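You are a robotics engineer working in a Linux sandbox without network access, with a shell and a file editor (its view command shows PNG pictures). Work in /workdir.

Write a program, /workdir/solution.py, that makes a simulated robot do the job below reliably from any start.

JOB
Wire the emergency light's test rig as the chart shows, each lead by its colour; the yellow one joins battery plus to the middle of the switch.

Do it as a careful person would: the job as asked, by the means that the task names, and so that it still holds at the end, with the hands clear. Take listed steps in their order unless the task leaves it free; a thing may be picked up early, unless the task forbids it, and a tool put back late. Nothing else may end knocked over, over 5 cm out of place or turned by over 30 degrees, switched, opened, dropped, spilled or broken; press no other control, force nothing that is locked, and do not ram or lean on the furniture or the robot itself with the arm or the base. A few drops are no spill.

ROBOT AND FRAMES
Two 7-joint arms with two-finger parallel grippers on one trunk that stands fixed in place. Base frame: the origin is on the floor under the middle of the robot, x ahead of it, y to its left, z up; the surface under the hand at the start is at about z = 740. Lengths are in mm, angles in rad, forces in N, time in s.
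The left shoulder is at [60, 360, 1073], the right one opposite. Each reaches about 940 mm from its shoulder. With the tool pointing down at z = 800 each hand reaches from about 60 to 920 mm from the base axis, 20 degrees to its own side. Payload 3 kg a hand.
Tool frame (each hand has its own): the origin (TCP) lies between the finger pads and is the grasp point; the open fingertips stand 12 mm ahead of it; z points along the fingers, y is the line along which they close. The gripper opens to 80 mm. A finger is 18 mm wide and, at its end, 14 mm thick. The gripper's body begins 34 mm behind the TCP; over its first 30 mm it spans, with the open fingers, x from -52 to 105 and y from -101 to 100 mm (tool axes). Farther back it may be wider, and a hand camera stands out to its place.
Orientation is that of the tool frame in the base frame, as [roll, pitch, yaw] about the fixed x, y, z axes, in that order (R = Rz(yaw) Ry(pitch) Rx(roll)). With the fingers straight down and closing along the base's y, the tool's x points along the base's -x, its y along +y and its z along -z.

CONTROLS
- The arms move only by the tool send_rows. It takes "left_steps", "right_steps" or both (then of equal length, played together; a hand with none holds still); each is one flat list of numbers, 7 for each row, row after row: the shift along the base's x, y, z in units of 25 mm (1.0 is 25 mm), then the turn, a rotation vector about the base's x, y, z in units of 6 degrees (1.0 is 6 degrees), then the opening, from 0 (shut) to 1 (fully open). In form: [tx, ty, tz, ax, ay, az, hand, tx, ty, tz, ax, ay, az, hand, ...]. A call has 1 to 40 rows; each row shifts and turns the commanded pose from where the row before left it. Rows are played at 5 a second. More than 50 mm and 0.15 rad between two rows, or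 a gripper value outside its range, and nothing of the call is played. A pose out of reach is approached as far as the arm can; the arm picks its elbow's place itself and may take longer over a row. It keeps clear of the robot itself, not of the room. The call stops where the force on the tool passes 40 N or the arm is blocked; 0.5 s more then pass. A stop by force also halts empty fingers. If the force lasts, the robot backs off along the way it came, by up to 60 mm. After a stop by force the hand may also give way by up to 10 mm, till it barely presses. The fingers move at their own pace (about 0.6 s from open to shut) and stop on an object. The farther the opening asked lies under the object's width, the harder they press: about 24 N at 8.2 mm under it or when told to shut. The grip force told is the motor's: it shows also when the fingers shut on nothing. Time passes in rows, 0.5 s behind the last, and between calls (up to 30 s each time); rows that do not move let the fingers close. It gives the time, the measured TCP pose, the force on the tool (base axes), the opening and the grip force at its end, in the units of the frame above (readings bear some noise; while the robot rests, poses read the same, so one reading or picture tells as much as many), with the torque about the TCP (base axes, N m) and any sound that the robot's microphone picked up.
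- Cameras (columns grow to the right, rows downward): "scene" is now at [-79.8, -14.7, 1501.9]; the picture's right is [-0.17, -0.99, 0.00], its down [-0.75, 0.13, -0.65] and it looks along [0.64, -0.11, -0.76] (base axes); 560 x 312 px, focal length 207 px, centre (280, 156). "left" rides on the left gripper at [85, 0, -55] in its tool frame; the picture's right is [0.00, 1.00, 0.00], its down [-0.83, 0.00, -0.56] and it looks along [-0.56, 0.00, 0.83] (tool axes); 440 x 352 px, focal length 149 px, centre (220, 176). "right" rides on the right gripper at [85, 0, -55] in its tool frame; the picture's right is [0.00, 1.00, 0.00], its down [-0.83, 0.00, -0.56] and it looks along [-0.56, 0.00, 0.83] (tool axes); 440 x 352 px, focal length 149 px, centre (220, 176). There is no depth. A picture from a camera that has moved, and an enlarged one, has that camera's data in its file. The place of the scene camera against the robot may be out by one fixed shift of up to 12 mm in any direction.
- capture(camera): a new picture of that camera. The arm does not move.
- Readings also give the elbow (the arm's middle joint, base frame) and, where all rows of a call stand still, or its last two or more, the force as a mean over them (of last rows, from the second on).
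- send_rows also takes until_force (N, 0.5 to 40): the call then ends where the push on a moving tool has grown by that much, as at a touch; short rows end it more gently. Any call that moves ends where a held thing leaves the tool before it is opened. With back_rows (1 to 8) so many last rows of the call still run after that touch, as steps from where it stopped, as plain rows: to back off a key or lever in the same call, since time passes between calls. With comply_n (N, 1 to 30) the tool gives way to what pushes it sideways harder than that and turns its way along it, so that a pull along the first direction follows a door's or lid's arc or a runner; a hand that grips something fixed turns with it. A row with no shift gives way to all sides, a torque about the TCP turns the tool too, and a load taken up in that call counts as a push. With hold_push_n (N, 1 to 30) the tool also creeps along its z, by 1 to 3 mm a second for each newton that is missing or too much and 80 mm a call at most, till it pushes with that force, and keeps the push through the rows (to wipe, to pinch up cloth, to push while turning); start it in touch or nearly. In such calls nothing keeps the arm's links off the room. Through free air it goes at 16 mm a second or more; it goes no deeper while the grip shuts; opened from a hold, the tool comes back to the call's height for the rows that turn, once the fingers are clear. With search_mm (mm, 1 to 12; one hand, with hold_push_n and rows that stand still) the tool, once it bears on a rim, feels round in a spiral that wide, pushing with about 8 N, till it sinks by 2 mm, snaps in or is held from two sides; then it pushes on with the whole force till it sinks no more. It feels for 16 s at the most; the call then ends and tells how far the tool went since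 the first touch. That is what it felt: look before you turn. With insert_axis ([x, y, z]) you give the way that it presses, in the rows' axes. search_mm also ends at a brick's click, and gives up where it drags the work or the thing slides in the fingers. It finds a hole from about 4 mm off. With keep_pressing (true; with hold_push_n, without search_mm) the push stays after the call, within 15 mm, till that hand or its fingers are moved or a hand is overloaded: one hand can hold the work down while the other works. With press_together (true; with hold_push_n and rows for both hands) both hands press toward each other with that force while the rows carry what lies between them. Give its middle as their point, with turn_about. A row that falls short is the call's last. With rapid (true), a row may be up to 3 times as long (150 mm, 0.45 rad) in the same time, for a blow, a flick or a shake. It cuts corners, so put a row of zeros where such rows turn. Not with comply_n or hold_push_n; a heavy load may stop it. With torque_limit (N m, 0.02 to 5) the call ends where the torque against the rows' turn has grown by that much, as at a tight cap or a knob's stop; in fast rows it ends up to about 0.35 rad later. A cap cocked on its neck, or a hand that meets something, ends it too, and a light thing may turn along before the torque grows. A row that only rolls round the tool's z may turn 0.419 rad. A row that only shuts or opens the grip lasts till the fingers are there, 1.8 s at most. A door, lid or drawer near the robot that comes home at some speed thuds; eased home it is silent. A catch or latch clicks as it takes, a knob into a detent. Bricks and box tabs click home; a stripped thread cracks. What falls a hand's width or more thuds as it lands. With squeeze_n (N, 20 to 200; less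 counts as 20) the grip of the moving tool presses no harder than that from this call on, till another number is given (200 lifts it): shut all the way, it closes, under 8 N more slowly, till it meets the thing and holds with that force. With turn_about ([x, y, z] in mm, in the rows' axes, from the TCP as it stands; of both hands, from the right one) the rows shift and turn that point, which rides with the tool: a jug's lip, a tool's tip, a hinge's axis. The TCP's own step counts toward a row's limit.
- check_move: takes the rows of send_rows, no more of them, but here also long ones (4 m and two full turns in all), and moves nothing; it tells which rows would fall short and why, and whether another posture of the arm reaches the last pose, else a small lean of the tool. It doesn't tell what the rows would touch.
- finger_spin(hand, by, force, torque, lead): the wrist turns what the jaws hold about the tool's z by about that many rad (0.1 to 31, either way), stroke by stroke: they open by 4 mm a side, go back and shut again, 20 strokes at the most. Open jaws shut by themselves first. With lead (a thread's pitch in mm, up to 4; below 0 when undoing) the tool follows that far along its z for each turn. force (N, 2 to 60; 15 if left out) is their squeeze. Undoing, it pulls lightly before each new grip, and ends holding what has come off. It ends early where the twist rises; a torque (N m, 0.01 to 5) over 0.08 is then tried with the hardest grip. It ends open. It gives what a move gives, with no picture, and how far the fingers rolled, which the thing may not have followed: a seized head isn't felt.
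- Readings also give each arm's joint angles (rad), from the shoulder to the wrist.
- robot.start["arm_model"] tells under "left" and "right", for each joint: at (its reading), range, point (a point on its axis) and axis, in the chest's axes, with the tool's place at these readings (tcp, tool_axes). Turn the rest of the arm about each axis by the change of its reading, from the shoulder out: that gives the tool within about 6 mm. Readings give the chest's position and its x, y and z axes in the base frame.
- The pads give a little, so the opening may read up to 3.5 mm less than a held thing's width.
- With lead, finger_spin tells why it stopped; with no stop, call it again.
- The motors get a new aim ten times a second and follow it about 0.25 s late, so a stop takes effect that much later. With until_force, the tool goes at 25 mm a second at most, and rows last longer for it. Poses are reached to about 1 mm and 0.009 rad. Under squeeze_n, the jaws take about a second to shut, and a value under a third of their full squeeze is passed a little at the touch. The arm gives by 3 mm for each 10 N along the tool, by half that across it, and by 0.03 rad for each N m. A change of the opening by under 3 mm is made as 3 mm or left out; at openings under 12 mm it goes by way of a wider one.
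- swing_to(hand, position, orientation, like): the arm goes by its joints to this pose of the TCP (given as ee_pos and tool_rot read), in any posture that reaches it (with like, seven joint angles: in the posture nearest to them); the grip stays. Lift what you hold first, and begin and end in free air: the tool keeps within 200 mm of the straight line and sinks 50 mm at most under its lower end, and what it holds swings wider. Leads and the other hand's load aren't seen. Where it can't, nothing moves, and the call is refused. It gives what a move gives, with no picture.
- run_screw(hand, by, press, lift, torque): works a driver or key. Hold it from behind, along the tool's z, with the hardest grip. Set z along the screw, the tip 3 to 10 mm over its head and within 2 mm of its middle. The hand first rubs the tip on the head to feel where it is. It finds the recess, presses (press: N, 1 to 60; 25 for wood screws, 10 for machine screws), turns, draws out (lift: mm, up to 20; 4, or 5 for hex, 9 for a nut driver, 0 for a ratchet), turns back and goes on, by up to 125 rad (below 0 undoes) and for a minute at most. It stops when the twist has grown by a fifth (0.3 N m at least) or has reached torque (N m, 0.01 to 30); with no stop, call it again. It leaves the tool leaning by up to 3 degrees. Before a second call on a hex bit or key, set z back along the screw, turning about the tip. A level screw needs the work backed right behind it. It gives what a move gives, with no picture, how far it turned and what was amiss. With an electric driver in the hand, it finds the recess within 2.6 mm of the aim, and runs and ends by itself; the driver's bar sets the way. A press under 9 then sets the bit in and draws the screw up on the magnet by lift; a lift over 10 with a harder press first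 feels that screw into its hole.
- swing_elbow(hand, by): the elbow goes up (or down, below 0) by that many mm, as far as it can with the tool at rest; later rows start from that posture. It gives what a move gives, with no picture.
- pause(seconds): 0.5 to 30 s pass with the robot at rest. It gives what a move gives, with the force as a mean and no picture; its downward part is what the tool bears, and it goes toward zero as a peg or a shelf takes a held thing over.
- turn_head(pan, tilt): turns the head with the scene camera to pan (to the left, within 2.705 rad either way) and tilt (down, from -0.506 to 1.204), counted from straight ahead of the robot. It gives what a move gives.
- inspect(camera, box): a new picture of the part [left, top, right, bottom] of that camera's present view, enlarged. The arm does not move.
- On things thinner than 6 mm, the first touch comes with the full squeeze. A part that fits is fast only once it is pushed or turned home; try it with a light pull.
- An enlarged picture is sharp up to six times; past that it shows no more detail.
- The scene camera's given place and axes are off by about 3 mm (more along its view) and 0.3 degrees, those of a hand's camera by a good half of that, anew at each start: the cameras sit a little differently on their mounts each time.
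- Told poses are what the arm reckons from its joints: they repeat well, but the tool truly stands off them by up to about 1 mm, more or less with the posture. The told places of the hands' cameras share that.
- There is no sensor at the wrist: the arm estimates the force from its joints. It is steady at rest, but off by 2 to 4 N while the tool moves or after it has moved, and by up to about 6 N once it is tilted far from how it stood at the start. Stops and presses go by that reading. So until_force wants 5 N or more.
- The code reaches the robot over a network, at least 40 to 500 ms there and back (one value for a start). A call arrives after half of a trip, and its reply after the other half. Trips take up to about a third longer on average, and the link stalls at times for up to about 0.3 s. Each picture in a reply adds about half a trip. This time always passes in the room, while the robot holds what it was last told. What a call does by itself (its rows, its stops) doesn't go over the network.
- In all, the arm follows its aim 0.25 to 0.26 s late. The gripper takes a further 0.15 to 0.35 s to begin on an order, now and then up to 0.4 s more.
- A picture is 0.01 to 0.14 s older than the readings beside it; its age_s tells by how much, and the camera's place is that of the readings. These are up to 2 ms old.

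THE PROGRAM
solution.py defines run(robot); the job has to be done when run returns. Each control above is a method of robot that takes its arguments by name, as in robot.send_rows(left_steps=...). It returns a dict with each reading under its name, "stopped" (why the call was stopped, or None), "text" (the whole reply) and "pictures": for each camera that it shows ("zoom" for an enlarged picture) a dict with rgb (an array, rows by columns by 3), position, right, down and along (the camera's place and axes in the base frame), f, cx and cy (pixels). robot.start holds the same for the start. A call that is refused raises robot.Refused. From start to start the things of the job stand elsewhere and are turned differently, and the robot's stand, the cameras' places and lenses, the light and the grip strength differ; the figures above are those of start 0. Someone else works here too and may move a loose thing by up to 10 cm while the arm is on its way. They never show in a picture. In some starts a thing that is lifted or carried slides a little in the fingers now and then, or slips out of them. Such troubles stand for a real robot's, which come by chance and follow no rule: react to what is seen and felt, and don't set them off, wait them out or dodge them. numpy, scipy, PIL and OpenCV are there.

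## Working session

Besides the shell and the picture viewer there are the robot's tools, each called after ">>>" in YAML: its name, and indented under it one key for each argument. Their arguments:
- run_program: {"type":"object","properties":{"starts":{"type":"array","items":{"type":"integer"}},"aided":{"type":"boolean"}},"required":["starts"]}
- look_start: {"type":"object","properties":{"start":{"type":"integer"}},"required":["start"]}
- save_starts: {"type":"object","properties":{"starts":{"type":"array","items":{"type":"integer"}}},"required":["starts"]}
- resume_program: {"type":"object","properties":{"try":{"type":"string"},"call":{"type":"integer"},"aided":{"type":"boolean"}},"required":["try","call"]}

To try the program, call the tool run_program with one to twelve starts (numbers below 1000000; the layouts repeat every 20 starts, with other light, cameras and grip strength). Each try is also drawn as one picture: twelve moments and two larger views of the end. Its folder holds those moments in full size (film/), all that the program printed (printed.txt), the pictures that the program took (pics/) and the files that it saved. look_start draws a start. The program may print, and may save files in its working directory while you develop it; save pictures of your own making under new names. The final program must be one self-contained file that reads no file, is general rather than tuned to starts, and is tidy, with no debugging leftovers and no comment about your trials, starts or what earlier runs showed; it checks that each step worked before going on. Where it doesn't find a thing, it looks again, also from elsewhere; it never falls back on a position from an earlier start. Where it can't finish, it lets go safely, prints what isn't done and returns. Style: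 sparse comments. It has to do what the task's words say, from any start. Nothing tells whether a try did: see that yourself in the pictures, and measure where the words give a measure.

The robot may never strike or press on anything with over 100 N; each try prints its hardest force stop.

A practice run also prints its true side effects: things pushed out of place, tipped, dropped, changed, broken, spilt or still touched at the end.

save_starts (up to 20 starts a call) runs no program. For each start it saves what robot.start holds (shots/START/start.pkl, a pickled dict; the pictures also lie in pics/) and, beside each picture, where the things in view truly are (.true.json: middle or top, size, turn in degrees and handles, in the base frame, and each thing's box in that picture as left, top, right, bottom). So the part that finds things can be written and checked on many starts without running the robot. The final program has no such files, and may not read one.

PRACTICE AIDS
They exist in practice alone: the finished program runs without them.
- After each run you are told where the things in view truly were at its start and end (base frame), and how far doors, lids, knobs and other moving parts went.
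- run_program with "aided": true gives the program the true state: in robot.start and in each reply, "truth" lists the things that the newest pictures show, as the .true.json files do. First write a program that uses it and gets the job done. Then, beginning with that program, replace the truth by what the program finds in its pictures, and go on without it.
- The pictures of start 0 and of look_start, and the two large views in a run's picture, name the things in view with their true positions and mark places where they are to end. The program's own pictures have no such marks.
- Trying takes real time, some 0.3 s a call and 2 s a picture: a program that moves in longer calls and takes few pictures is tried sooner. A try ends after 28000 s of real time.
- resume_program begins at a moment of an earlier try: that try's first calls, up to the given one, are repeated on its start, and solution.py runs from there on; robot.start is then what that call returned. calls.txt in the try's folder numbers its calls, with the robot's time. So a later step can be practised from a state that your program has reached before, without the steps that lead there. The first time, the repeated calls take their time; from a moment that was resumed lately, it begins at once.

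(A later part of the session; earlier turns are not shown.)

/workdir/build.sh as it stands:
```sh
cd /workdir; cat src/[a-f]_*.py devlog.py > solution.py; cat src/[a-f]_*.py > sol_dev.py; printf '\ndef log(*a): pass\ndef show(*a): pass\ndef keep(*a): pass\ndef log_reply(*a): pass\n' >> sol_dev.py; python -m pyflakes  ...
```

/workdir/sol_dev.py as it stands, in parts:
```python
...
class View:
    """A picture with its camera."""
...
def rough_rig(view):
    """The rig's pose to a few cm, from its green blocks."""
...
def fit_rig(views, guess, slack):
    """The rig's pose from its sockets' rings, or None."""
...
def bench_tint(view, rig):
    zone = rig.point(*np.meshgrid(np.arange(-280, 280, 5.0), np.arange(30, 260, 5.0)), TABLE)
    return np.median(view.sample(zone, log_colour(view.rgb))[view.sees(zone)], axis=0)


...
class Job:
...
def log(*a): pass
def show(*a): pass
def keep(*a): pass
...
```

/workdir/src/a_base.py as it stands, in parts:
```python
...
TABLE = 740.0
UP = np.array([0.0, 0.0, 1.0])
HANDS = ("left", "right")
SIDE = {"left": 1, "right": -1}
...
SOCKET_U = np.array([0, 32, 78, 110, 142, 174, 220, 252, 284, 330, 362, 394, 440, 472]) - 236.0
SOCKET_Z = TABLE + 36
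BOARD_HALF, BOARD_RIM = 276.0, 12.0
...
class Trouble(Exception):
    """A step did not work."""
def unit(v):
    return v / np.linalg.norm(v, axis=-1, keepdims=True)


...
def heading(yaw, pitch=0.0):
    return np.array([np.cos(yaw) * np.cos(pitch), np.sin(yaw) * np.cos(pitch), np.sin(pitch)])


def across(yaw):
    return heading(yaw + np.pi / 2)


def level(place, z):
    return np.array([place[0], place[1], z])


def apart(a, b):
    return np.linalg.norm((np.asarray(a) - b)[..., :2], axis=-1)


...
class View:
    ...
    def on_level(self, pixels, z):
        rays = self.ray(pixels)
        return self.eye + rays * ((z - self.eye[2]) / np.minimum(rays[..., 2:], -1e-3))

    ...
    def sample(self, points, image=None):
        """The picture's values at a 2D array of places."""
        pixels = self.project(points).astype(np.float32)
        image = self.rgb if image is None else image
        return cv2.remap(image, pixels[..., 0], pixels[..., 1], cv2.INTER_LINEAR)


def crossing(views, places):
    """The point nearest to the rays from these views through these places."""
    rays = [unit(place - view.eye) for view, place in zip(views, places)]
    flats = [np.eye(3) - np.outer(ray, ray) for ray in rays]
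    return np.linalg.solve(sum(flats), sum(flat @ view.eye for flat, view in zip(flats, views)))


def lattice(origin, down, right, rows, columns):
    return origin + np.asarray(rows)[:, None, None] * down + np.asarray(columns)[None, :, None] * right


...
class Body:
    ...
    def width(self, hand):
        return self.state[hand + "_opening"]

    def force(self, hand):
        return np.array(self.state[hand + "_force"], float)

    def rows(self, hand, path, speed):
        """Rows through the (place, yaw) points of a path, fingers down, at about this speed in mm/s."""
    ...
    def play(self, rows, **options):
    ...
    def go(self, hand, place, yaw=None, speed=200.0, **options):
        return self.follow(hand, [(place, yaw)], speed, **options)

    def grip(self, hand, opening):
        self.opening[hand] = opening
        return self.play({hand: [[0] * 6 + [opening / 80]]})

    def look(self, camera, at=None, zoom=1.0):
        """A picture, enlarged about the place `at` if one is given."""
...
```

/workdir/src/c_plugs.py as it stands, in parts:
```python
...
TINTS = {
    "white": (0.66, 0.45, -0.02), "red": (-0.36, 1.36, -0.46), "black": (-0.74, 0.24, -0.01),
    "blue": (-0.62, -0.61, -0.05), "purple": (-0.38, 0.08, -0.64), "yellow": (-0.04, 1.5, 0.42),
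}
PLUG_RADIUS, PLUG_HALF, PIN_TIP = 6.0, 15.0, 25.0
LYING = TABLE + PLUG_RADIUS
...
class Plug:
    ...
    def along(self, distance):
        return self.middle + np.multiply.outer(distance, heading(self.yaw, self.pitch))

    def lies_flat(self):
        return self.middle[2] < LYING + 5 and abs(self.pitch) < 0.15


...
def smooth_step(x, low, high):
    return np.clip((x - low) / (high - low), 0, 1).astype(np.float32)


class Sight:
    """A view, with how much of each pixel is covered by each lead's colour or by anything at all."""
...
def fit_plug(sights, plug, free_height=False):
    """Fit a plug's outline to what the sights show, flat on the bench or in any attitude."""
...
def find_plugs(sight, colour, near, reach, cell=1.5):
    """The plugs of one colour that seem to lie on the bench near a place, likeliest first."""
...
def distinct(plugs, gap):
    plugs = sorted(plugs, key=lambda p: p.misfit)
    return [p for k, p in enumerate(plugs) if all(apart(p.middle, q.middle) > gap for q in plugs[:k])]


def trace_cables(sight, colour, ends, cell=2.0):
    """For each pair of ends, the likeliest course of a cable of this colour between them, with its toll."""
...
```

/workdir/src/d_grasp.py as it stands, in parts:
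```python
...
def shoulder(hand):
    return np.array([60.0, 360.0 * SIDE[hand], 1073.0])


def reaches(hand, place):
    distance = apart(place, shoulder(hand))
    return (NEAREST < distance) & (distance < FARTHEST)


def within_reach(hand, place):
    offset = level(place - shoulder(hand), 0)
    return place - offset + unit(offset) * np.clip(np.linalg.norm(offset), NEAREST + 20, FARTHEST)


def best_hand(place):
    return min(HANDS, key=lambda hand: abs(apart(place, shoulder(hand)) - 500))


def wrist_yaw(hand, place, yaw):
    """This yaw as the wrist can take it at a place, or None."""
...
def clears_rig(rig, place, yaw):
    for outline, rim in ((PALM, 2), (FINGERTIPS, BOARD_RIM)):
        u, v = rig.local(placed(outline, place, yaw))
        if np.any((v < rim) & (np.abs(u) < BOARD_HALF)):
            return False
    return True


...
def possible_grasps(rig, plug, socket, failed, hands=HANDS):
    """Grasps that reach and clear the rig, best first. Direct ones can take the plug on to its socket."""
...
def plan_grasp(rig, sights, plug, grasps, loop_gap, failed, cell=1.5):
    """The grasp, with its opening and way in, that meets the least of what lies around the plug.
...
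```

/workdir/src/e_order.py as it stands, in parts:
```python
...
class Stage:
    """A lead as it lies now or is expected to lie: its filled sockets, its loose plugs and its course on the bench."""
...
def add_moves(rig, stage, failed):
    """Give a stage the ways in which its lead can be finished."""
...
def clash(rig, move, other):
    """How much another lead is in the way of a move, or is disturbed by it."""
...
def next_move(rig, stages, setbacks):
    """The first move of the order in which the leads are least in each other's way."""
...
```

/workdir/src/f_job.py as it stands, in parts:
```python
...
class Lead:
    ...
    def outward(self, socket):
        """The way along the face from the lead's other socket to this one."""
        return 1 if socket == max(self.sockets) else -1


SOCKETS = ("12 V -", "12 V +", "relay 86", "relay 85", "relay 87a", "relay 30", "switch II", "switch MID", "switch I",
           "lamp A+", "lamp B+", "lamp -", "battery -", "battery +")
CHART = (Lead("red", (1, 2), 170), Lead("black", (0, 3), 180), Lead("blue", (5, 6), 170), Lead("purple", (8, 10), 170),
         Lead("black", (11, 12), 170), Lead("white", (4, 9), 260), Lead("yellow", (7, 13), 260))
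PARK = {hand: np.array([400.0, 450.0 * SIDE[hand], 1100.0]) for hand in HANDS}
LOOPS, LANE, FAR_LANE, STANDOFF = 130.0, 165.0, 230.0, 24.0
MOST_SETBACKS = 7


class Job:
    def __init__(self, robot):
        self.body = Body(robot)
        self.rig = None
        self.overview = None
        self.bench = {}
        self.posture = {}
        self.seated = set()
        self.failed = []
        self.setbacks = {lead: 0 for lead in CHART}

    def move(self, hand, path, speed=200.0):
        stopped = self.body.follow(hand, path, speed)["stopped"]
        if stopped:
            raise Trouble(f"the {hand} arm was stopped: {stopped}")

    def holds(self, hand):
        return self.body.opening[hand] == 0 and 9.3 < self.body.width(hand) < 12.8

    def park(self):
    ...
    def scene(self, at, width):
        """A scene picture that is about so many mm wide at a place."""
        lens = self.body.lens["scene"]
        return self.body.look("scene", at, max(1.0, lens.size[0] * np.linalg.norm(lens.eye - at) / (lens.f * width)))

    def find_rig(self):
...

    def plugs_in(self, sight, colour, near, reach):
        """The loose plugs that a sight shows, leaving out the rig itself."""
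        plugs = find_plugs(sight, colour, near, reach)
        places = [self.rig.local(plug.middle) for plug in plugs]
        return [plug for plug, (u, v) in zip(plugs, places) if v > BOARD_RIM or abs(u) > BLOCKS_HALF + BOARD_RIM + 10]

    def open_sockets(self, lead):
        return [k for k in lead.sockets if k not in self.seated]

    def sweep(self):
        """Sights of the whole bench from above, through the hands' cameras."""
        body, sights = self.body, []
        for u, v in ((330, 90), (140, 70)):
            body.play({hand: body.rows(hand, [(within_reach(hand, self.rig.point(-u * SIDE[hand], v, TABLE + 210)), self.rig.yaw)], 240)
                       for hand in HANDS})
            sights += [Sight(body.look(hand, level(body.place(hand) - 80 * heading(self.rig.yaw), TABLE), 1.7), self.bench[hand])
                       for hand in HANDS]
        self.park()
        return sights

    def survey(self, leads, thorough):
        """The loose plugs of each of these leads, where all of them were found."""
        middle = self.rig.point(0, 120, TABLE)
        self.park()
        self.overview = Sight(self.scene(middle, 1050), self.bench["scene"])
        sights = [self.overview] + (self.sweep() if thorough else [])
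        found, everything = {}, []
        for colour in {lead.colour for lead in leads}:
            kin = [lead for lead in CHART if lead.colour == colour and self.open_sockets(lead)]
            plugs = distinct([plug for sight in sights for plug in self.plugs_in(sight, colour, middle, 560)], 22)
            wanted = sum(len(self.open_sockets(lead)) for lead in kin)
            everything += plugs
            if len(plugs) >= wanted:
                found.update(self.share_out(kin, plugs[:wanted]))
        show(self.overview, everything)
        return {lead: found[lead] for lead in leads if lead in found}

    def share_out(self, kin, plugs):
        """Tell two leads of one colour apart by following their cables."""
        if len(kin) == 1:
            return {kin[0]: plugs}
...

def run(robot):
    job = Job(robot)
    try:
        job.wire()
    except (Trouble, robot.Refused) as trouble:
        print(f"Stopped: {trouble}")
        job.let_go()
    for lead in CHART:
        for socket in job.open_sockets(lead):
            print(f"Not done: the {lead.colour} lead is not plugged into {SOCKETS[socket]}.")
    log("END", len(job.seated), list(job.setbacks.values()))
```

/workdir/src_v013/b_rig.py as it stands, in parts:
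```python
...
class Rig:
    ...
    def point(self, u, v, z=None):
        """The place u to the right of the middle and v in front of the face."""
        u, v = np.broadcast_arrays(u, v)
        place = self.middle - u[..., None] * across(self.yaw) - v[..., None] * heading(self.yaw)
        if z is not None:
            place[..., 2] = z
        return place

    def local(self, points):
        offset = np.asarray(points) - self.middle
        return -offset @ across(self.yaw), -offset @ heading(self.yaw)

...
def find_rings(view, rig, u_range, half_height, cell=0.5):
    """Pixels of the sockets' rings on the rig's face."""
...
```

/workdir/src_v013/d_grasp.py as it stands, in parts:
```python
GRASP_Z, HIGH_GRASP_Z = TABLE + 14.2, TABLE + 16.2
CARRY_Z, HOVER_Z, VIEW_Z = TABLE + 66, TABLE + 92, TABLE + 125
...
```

```bash
cd /workdir; python - <<'EOF'
p='src/f_job.py'; s=open(p).read()
head=s[s.index("class Job:"):s.index("    def plugs_in(")]
head=head.replace("""        self.failed = []
""","""        self.stages = []
        self.failed = []
        self.missed = set()
        self.doubtful = []
""")
head=head.replace('''            raise Trouble(f"the {hand} arm was stopped: {stopped}")
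''','''            raise Trouble(f"the {hand} arm was stopped: {stopped}")
        if np.linalg.norm(self.body.place(hand) - path[-1][0]) > 14:
            raise Trouble(f"the {hand} arm did not reach its goal")
''')
new='''PARK = {hand: np.array([400.0, 450.0 * SIDE[hand], 1100.0]) for hand in HANDS}
STANDOFF = 24.0
MOST_SETBACKS = 9


'''+head+'''    def plugs_in(self, sight, colour, near, reach):
        """The loose plugs that a sight shows, leaving out the rig itself."""
        plugs = find_plugs(sight, colour, near, reach)
        places = [self.rig.local(plug.middle) for plug in plugs]
        return [plug for plug, (u, v) in zip(plugs, places) if v > BOARD_RIM or abs(u) > BOARD_HALF + 4]

    def open_sockets(self, lead):
        return [k for k in lead.sockets if k not in self.seated]

    def sweep(self):
        """Sights of the whole bench from above, through the hands' cameras."""
        body, rig, sights = self.body, self.rig, []
        for u, v in ((330, 90), (140, 70)):
            places = {hand: within_reach(hand, rig.point(-u * SIDE[hand], v, TABLE + 210)) for hand in HANDS}
            body.play({hand: body.rows(hand, [(places[hand], rig.yaw)], 240) for hand in HANDS})
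            for hand in HANDS:
                sights.append(Sight(body.look(hand, level(places[hand] - 80 * heading(rig.yaw), TABLE), 1.7), self.bench[hand]))
        self.park()
        return sights

    def survey(self, wanted):
        """Find how every lead lies. Where a wanted one is not seen from afar, look from above as well."""
        middle = self.rig.point(0, 120, TABLE)
        self.park()
        self.overview = Sight(self.scene(middle, 1050), self.bench["scene"])
        loose = self.loose_plugs([self.overview], middle)
        if any(lead not in loose or self.setbacks[lead] > 2 for lead in wanted):
            log("sweep")
            loose = self.loose_plugs([self.overview] + self.sweep(), middle)
        show(self.overview, [plug for plugs in loose.values() for plug in plugs])
        self.stages = [self.stage(lead, loose.get(lead, [])) for lead in CHART]

    def loose_plugs(self, sights, middle):
        """The loose plugs of each lead, where all of them were found."""
        found = {}
        for colour in TINTS:
            kin = [lead for lead in CHART if lead.colour == colour and self.open_sockets(lead)]
            count = sum(len(self.open_sockets(lead)) for lead in kin)
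            plugs = [plug for sight in sights if kin for plug in self.plugs_in(sight, colour, middle, 560)]
            for plug in plugs:
                plug.misfit += 0.1 * sum(apart(plug.middle, place) < 15 for place in self.doubtful)
            plugs = distinct(plugs, 22)
            if kin and len(plugs) >= count:
                found.update(self.share_out(kin, plugs[:count]))
        return found

    def cable_ends(self, plugs, sockets):
        return [plug.along(-PIN_TIP) for plug in plugs] + [self.rig.point(SOCKET_U[k], 45) for k in sockets]

    def share_out(self, kin, plugs):
        """Tell two leads of one colour apart by following their cables."""
        if len(kin) == 1:
            return {kin[0]: plugs}
        seated = [k for lead in kin for k in lead.sockets if k in self.seated]
        ends = self.cable_ends(plugs, seated)
        courses = trace_cables(self.overview, kin[0].colour, ends)
        owner = {len(plugs) + n: next(lead for lead in kin if k in lead.sockets) for n, k in enumerate(seated)}
        options = []
        for first in itertools.combinations(range(4), 2):
            pairs = dict(zip(kin, (first, tuple(k for k in range(4) if k not in first))))
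            if all(k in pairs[lead] for k, lead in owner.items()):
                travel = sum(apart(ends[k], self.rig.socket(lead.sockets[0])) for lead, pair in pairs.items() for k in pair)
                options.append((sum(courses[pair][0] for pair in pairs.values()) + 0.05 * travel, pairs))
        pairs = min(options, key=lambda option: option[0])[1]
        return {lead: [plugs[k] for k in pair if k < len(plugs)] for lead, pair in pairs.items()}

    def stage(self, lead, plugs):
        seated = tuple(k for k in lead.sockets if k in self.seated)
        if not plugs:
            return Stage(lead, seated, [], np.empty((0, 3)))
        cable = trace_cables(self.overview, lead.colour, self.cable_ends(plugs, seated))[0, 1][1]
        return Stage(lead, seated, plugs, np.vstack([cable] + [plug.along(np.arange(-PIN_TIP, PIN_TIP, 4)) for plug in plugs]))

    def loop_gap(self, lead, places):
        """How far places are from the other leads' loops."""
        return np.min([stage.loop_gap(self.rig, places) for stage in self.stages if stage.lead != lead], axis=0)

    def shows_plug(self, sight, lead, socket):
        barrel = self.rig.point(*np.meshgrid(SOCKET_U[socket] + np.arange(-3, 4.0), np.arange(13, 27.0)))
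        log("socket", socket, float(sight.view.sample(barrel, sight.cover[lead.colour]).mean()))
        return sight.view.sample(barrel, sight.cover[lead.colour]).mean() > 0.3

    def check_sockets(self):
        """Forget the sockets in which no plug of the right colour is seen, neither from afar nor from above."""
        self.park()
        halves = [Sight(self.scene(self.rig.point(u, 30), 420), self.bench["scene"]) for u in (-125, 125)]
        show(halves[0], [])
        show(halves[1], [])
        for lead in CHART:
            for socket in self.seated & set(lead.sockets):
                if not self.shows_plug(halves[int(SOCKET_U[socket] > 0)], lead, socket):
                    place = self.rig.point(SOCKET_U[socket], 20)
                    hand = best_hand(place)
                    self.move(hand, [(within_reach(hand, level(place, VIEW_Z + 20)), self.rig.yaw)], 240)
                    sight = Sight(self.body.look(hand, place, 2.4), self.bench[hand])
                    show(sight, [])
                    if not self.shows_plug(sight, lead, socket):
                        self.seated.remove(socket)
                    self.park()

    def close_look(self, hand, plug, place, yaw):
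        """Look at a plug from a pose, and find it anew."""
        self.move(hand, [(within_reach(hand, place), yaw)], 240)
        sight = Sight(self.body.look(hand, plug.middle, 2.1), self.bench[hand])
        found = self.plugs_in(sight, plug.colour, plug.middle, 35)
        show(sight, found)
        if not found:
            self.doubtful.append(plug.middle)
            raise Trouble(f"the {plug.colour} plug is no longer where it was")
        return sight, min(found, key=lambda p: p.misfit + 0.004 * apart(p.middle, plug.middle))

    def study(self, lead, plug, socket):
        """Measure a plug from its side and from behind, at the yaw of the grasp, and plan how to take it."""
        rig, last = self.rig, None
        for _ in range(3):
            grasps = possible_grasps(rig, plug, socket, self.failed)
            hand, yaw = (grasps[0].hand, grasps[0].yaw) if grasps else (best_hand(plug.middle), rig.yaw)
            if last and hand == last[0] and abs(yaw - last[1]) < 0.35:
                break
            if last and hand != last[0]:
                self.park()
            aside = across(yaw) * np.sign(across(yaw) @ (shoulder(hand) - plug.middle))
            if apart(plug.middle, shoulder(hand)) < NEAREST + 110:
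                aside = -aside
            u, v = rig.local(plug.middle + 55 * aside + 60 * heading(yaw))
            side, plug = self.close_look(hand, plug, rig.point(u, max(v, 40 * abs(np.sin(yaw - rig.yaw)) - 10), VIEW_Z), yaw)
            last = (hand, yaw)
        if not grasps:
            return plug, None
        rear, seen = self.close_look(hand, plug, level(plug.middle, HOVER_Z), yaw)
        plug = fit_plug([side, rear], replace(seen, middle=crossing([side.view, rear.view], [plug.middle, seen.middle])), True)
        if plug.misfit > 0.3 or not LYING - 6 < plug.middle[2] < TABLE + 60:
            raise Trouble(f"the {plug.colour} plug has moved")
        grasps = [g for g in possible_grasps(rig, plug, socket, self.failed, [hand]) if abs(g.yaw - yaw) < 1.2]
        return plug, plan_grasp(rig, [side, rear], plug, grasps, lambda places: self.loop_gap(lead, places), self.failed)

    # Handling

    def pick(self, grasp):
        """Take a plug and leave by the way in. Gives the place at which the fingers shut."""
        body, hand, landing = self.body, grasp.hand, grasp.landing()
        self.failed.append(grasp)
        body.opening[hand] = grasp.opening
        above = (level(landing, max(CARRY_Z, landing[2] + 35)), grasp.yaw)
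        self.move(hand, [above, above, (landing + 24 * UP, grasp.yaw)], 90)
        if grasp.entry:
            body.go(hand, level(landing, max(landing[2], HIGH_GRASP_Z + 1)), grasp.yaw, 25, until_force=9)
            log("landed", body.place(hand), body.force(hand), body.width(hand))
            if body.place(hand)[2] < landing[2] + 9:
                body.go(hand, level(grasp.place, body.place(hand)[2]), grasp.yaw, 25, until_force=9)
        if apart(body.place(hand), grasp.place) < 4:
            body.go(hand, grasp.place, grasp.yaw, 25, until_force=9)
        log("down", body.place(hand), body.force(hand), body.width(hand))
        if apart(body.place(hand), grasp.place) < 4 and body.place(hand)[2] < max(grasp.place[2], HIGH_GRASP_Z) + 1.5:
            body.grip(hand, 0.0)
            log("shut", body.place(hand), body.force(hand), body.width(hand))
        here = body.place(hand)
        if not self.holds(hand):
            body.grip(hand, grasp.opening)
        if grasp.entry:
            self.move(hand, [(here + 4 * UP, None), (level(landing, here[2] + 4), None)], 60)
        if not self.holds(hand):
            raise Trouble("the fingers did not get hold of a plug alone")
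        self.failed.pop()
        return here

    def route(self, move, here, goal):
        """Places to pass on the way to a socket, so that the lead's other plug comes to lie clear of the rig."""
        rig, lead = self.rig, move.before.lead
        (u, v), goal_u, way = rig.local(here), rig.local(goal)[0], lead.outward(move.socket)
        if move.before.seated:
            return []
        if move.lifted:
            steps = ((-90, 340), (-90, 270), (-20, 170), (30, 66))
            return [rig.point(u, max(v + 30, LANE), TABLE + 340)] + [rig.point(goal_u + way * s, LANDING, TABLE + z) for s, z in steps]
        if lead.long:
            far = goal_u + 100 * way
            return list(rig.point([0.75 * u + 0.25 * far, far, goal_u], [FAR_LANE, FAR_LANE, LANE], CARRY_Z))
        if abs(goal_u - u) > 80:
            return list(rig.point([0.75 * u + 0.25 * goal_u, goal_u], max(v, LANE), CARRY_Z))
        return []

    def carry(self, hand, goal, yaw, route=()):
        """Lift the held plug over the seated ones and take it above a place."""
        here = self.body.place(hand)
        places = [within_reach(hand, place) for place in route] + [level(goal, CARRY_Z)]
        self.move(hand, [(level(here, max(CARRY_Z, here[2] + 10)), None)] + [(place, yaw) for place in places], 130)
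        if not self.holds(hand):
            raise Trouble("the plug slipped out of the fingers")

    def aim(self, hand, socket):
        """The socket's place along the face as this hand sees it."""
        view, u = self.body.look(hand, self.rig.socket(socket), 4), SOCKET_U[socket]
        rings = find_rings(view, self.rig, (u - 6, u + 6), 7)
        keep(view)
        log("ring", len(rings) and self.rig.local(view.on_level(rings[0], SOCKET_Z)), u)
        return self.rig.local(view.on_level(rings[0], SOCKET_Z))[0] if len(rings) else u

    def seat(self, hand, socket, ahead, below):
        """Push the held plug home. Its tip is so far ahead of the TCP and so far below it."""
        body, rig, height = self.body, self.rig, SOCKET_Z + below
        self.move(hand, [(rig.point(SOCKET_U[socket], ahead + STANDOFF, height), rig.yaw)], 60)
        u = self.aim(hand, socket)
        self.move(hand, [(rig.point(u, ahead + 6, height), rig.yaw)], 50)
        body.heard = body.heard.replace("snap", "")
        if socket in self.missed:
            body.play({hand: [[0] * 7] * 5}, hold_push_n=16, search_mm=6, insert_axis=heading(rig.yaw).tolist())
            log("felt", rig.local(body.place(hand)), body.place(hand)[2] - height, ahead, below, body.width(hand), body.force(hand))
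            u, height = rig.local(body.place(hand))[0], body.place(hand)[2]
        if "snap" not in body.heard:
            body.go(hand, rig.point(u, ahead - 16, height), rig.yaw, 9, until_force=27)
            log("push", rig.local(body.place(hand)), body.place(hand)[2] - height, ahead, below, body.width(hand), body.force(hand))
        if "snap" not in body.heard:
            keep(body.look(hand, body.place(hand), 3))
            self.missed.add(socket)
            body.go(hand, rig.point(u, ahead + STANDOFF, height), None, 30)
            raise Trouble(f"the plug did not go into {SOCKETS[socket]}")
        self.seated.add(socket)

    def free_spot(self, hand, lead, socket):
        """A clear place nearby from which a hand can take a plug to its socket."""
        rig, sight = self.rig, self.overview
        spots = rig.point(*np.meshgrid(np.arange(-380, 381, 10.0), np.arange(80, 201, 10.0)), TABLE).reshape(-1, 3)
        taker = hand if reaches(hand, rig.point(SOCKET_U[socket], 15)) else best_hand(rig.socket(socket))
        cost = 0.15 * apart(spots, self.body.place(hand)) + 150 * smooth_step(self.loop_gap(lead, spots), 45, 25)
        for user, margin in itertools.product((hand, taker), (-35, 35)):
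            cost += 500 * ~reaches(user, spots + margin * unit(level(spots - shoulder(user), 0)))
        for k in set(lead.sockets) & self.seated:
            cost += 3 * np.maximum(0, apart(spots, rig.socket(k)) - (260 if lead.long else 175))
            cost += 100 * smooth_step(np.abs(rig.local(spots)[0] - SOCKET_U[k]), 50, 30)
        patch = lattice(0, heading(rig.yaw), across(rig.yaw), np.arange(-30, 31, 2.0), np.arange(-28, 29, 2.0)).reshape(-1, 3)
        others = np.maximum(sight.clutter - 0.7 * sight.cover[lead.colour], 0)
        cost += 600 * sight.view.sample(spots[:, None] + patch + 4 * UP, others).mean(axis=1)
        return spots[np.argmin(cost)]

    def set_down(self, hand, lead, socket, reverse=False):
        """Press the held plug on a clear place, pointing at the rig, so that it lies level. Gives the TCP's height over it."""
        body, spot = self.body, self.free_spot(hand, lead, socket)
        self.carry(hand, spot, wrist_yaw(hand, spot, self.rig.yaw + np.pi * reverse))
        self.move(hand, [(level(spot, GRASP_Z + 20), None)], 90)
        body.go(hand, level(spot, GRASP_Z - 7), None, 15, until_force=30)
        height = body.place(hand)[2] - LYING
        log("set down", self.rig.local(spot), height, body.force(hand))
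        body.go(hand, body.place(hand) + 7 * UP, None, 30)
        log("eased", body.place(hand)[2] - LYING, body.force(hand))
        keep(body.look(hand, body.place(hand), 2.5))
        return height

    def tug(self, stage, plug):
        """Put shut fingers behind the cable of a plug that lies too near the rig, and draw it away."""
        body, rig, hand, inward = self.body, self.rig, best_hand(plug.middle), heading(self.rig.yaw)
        starts = np.array([start for start in level_all(stage.course + 24 * inward) if reaches(hand, start) and clears_rig(rig, start, rig.yaw)])
        if rig.local(plug.middle)[1] > 120 or not len(starts):
            raise Trouble(f"the {plug.colour} plug is out of reach")
        cost = 0.3 * apart(starts, plug.middle) + 10 * np.array([max(0, 19 - stage.gap(start)) for start in starts])
        cost += 100 * smooth_step(np.min([other.loop_gap(rig, starts) for other in self.stages], axis=0), 20, 10)
        start = starts[np.argmin(cost)]
        log("tug", rig.local(start), cost.min())
        self.park()
        body.opening[hand] = 0.0
        self.move(hand, [(level(start, VIEW_Z), rig.yaw), (level(start, CARRY_Z), rig.yaw)])
        body.go(hand, level(start, GRASP_Z - 3), None, 25, until_force=6)
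        body.go(hand, body.place(hand) - 80 * inward, None, 25, until_force=6)
        self.move(hand, [(body.place(hand) + 10 * inward, None), (level(body.place(hand) + 10 * inward, VIEW_Z), None)], 90)

    def let_go(self):
        body = self.body
        for hand in HANDS:
            if body.opening[hand] == 0:
                body.grip(hand, 20.0)
        self.park()

    def connect(self, move):
        """Bring a plug to its socket, or to a better place from which to take it there."""
        lead, socket = move.before.lead, move.socket
        plug, grasp = self.study(lead, move.plug, socket)
        log("plug", np.array(self.rig.local(plug.middle)), plug.middle[2], "yaw", plug.yaw, "pitch", plug.pitch, "misfit", plug.misfit)
        if grasp is None:
            self.tug(move.before, plug)
            return
        log("grasp", grasp.hand, grasp.place, grasp.yaw, "rev", grasp.reverse, "direct", grasp.direct, "cost", grasp.cost, "op", grasp.opening, "entry", grasp.entry)
        hand, shut_at = grasp.hand, self.pick(grasp)
        ahead, below = (plug.middle - shut_at) @ heading(plug.yaw) + PIN_TIP, shut_at[2] - LYING
        if not grasp.direct or not plug.lies_flat() or below > 9.5:
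            below = self.set_down(hand, lead, socket, grasp.reverse)
        if grasp.direct:
            goal = self.rig.point(SOCKET_U[socket], ahead + STANDOFF)
            try:
                self.carry(hand, goal, self.rig.yaw, self.route(move, self.body.place(hand), goal))
                self.seat(hand, socket, ahead, below)
            except Trouble as trouble:
                log("trouble", trouble)
                if self.holds(hand):
                    self.set_down(hand, lead, socket)
                raise

    def wire(self):
        self.find_rig()
        while True:
            if "pop" in self.body.heard or len(self.seated) == len(SOCKETS):
                self.body.heard = ""
                self.check_sockets()
            leads = [lead for lead in CHART if self.open_sockets(lead) and self.setbacks[lead] < MOST_SETBACKS]
            if not leads:
                return
            # The long leads lie over the short ones, so they come last.
            leads = [lead for lead in leads if not lead.long] or leads
            self.survey(leads)
            ready = [stage for stage in self.stages if stage.lead in leads and stage.plugs]
            if not ready:
                log("NOT FOUND", leads)
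                for lead in leads:
                    self.setbacks[lead] += 3
                continue
            for stage in ready:
                add_moves(self.rig, stage, self.failed)
            move = next_move(self.rig, self.stages, self.setbacks)
            log("==", self.body.state["t"], move.plug.colour, move.socket, np.array(self.rig.local(move.plug.middle)), "yaw", move.plug.yaw, "LIFT" * move.lifted)
            try:
                self.connect(move)
            except Trouble as trouble:
                log("TROUBLE", trouble)
            if move.socket not in self.seated:
                self.setbacks[move.before.lead] += 1
            self.let_go()


'''+s[s.index("def run(robot):"):]
new=new.replace("level_all(stage.course + 24 * inward)","stage.course + 24 * inward")
open(p,'w').write(new)
EOF
sh build.sh; cat t14.py | head -40
```

```text
import glob,json,cv2,numpy as np,sys,time
import sol_dev
from sol_dev import *
def load(p):
    j=json.load(open(p[:-4]+'.json')); j['rgb']=cv2.imread(p)[...,::-1]; return j
for s in range(1,21):
    d=glob.glob(f'runs/00[78]_start{s}')[0]
    whole=View(load(sorted(glob.glob(d+'/pics/*_scene.png'))[1]))
    zs=[View(load(p)) for p in sorted(glob.glob(d+'/pics/*_zoom.png'))]
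    zs=[z for z in zs if z.eye[2]>1400]
    g=rough_rig(whole); rig=fit_rig(zs,g,45) or g
    job=Job.__new__(Job); job.rig=rig; job.seated=set(); job.failed=[]; job.setbacks={l:0 for l in CHART}
    job.bench={'scene':bench_tint(whole,rig)}; job.park=lambda:None
    z=min(zs,key=lambda z:z.f); job.scene=lambda *a:z
    loose=job.survey(list(CHART),False)
    out=[]
    t=time.time()
    for lead in loose:
        c=job.is_crossed(lead,loose); p,k=job.next_plug(lead,loose[lead],c)
        us=sorted(rig.local(q.middle)[0] for q in loose[lead])
        out.append(f"{lead.colour[:3]}{'X' if c else ''}:{k}{'LR'[int(rig.local(p.middle)[0]>us[0]+.1)]}")
    print(s,round(z.f/whole.f,1),len(loose),job.next_lead(loose).colour,' '.join(out),round(time.time()-t,1))
```

```bash
cd /workdir; cat > t17.py <<'EOF'
import glob,json,cv2,numpy as np,sys,time
import sol_dev
from sol_dev import *
def load(p):
    j=json.load(open(p[:-4]+'.json')); j['rgb']=cv2.imread(p)[...,::-1]; return j
for s in range(1,21):
    d=glob.glob(f'runs/00[78]_start{s}')[0]
    whole=View(load(sorted(glob.glob(d+'/pics/*_scene.png'))[1]))
    zs=[View(load(p)) for p in sorted(glob.glob(d+'/pics/*_zoom.png'))]
    zs=[z for z in zs if z.eye[2]>1400]
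    g=rough_rig(whole); rig=fit_rig(zs,g,45) or g
    job=Job.__new__(Job); job.rig=rig; job.seated=set(); job.failed=[]; job.doubtful=[]; job.setbacks={l:0 for l in CHART}
    job.bench={'scene':bench_tint(whole,rig)}; job.park=lambda:None; job.sweep=lambda:[]
    z=min(zs,key=lambda z:z.f); job.scene=lambda *a:z
    t=time.time(); job.survey(list(CHART)); t1=time.time()-t; t=time.time()
    st=list(job.stages)
    for x in st:
        if x.plugs and not x.lead.long: add_moves(rig,x,[])
    out=[]
    while any(x.moves for x in st):
        m=next_move(rig,st,job.setbacks)
        if not out: t2=time.time()-t
        c=sum(clash(rig,m,o) for o in st if o is not m.before)
        out.append(f"{m.plug.colour[:3]}{m.socket}{'^' if m.lifted else ''}"+(f"({c:.0f})" if c>14 else '')+(f"[{m.cost:.0f}]" if m.cost>110 else ''))
        st[st.index(m.before)]=m.after
    print(s,' '.join(out),'|',round(t1,1),round(t2,1),[x.lead.colour for x in job.stages if not x.plugs])
EOF
python t17.py
```

```text
1 red2 red1 bla3^ bla0 blu5 blu6 pur8 pur10 bla11 bla12 | 3.7 0.6 []
2 red2 red1 pur8 pur10 bla0^ bla3 blu6 blu5 bla11 bla12 | 3.5 0.8 []
3 bla11 bla12 bla0(43) bla3 blu5 blu6 red2 red1 pur10 pur8 | 4.1 1.4 []
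4 red2 red1 blu5 blu6 bla0 bla3 pur8 pur10 bla11 bla12(17) | 4.0 0.6 []
5 red2 red1 bla0(53) bla3 blu5 blu6 pur8 pur10 bla11 bla12 | 4.3 1.0 []
6 red2 red1 bla11 bla12 bla3^(15) bla0 blu5 blu6 pur10 pur8 | 5.4 1.0 []
7 red2 red1(23) bla3^ bla0 blu5^ blu6 bla12^ pur8 pur10 bla11 | 5.9 0.9 []
8 pur10 pur8 bla0 bla3 red1^(45)[111] red2 blu5 blu6 bla11 bla12 | 4.7 1.2 []
9 blu5 blu6 bla0 red1^(71) bla3(19) red2 pur8 pur10 bla12 bla11 | 4.8 1.0 []
10 red2 red1 bla0 bla3 blu6^(60) blu5 pur8 pur10 bla11 bla12 | 4.8 0.9 []
11 red2 red1 bla0 bla3 blu5 blu6 bla12^ pur8(42) pur10(57) bla11 | 4.7 0.8 []
12 bla0^(45) red1 red2 bla3 blu5 blu6 bla12 bla11 pur10 pur8 | 4.7 0.8 []
13 red2 red1 bla0 bla3 blu5^ blu6(45) pur10 pur8 bla11 bla12 | 5.8 0.9 []
14 blu5^ pur10(34) pur8(25) blu6 red1^ bla0(54) bla3 red2 bla11 bla12 | 5.9 0.8 []
15 red2 red1 bla0^(37) bla3 blu5 blu6 bla12 bla11 pur10 pur8 | 8.3 1.0 []
16 bla3 bla0 red1^ red2 blu5 blu6 pur10 pur8 bla11 bla12 | 5.2 0.8 []
17 bla0 bla3 red1^ red2 pur8 pur10 blu5 blu6 bla11 bla12 | 6.1 0.8 []
18 blu5 blu6 pur8 pur10 red1^ bla0 bla3 red2 bla11 bla12 | 4.8 1.0 []
19 red1 red2(45) bla0(27) bla3 blu5 blu6 pur8 pur10 bla11 bla12 | 4.4 1.0 []
20 red2 red1 bla3^(23) bla0 blu5 blu6 pur8 pur10 bla11 bla12 | 5.2 0.7 []
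```

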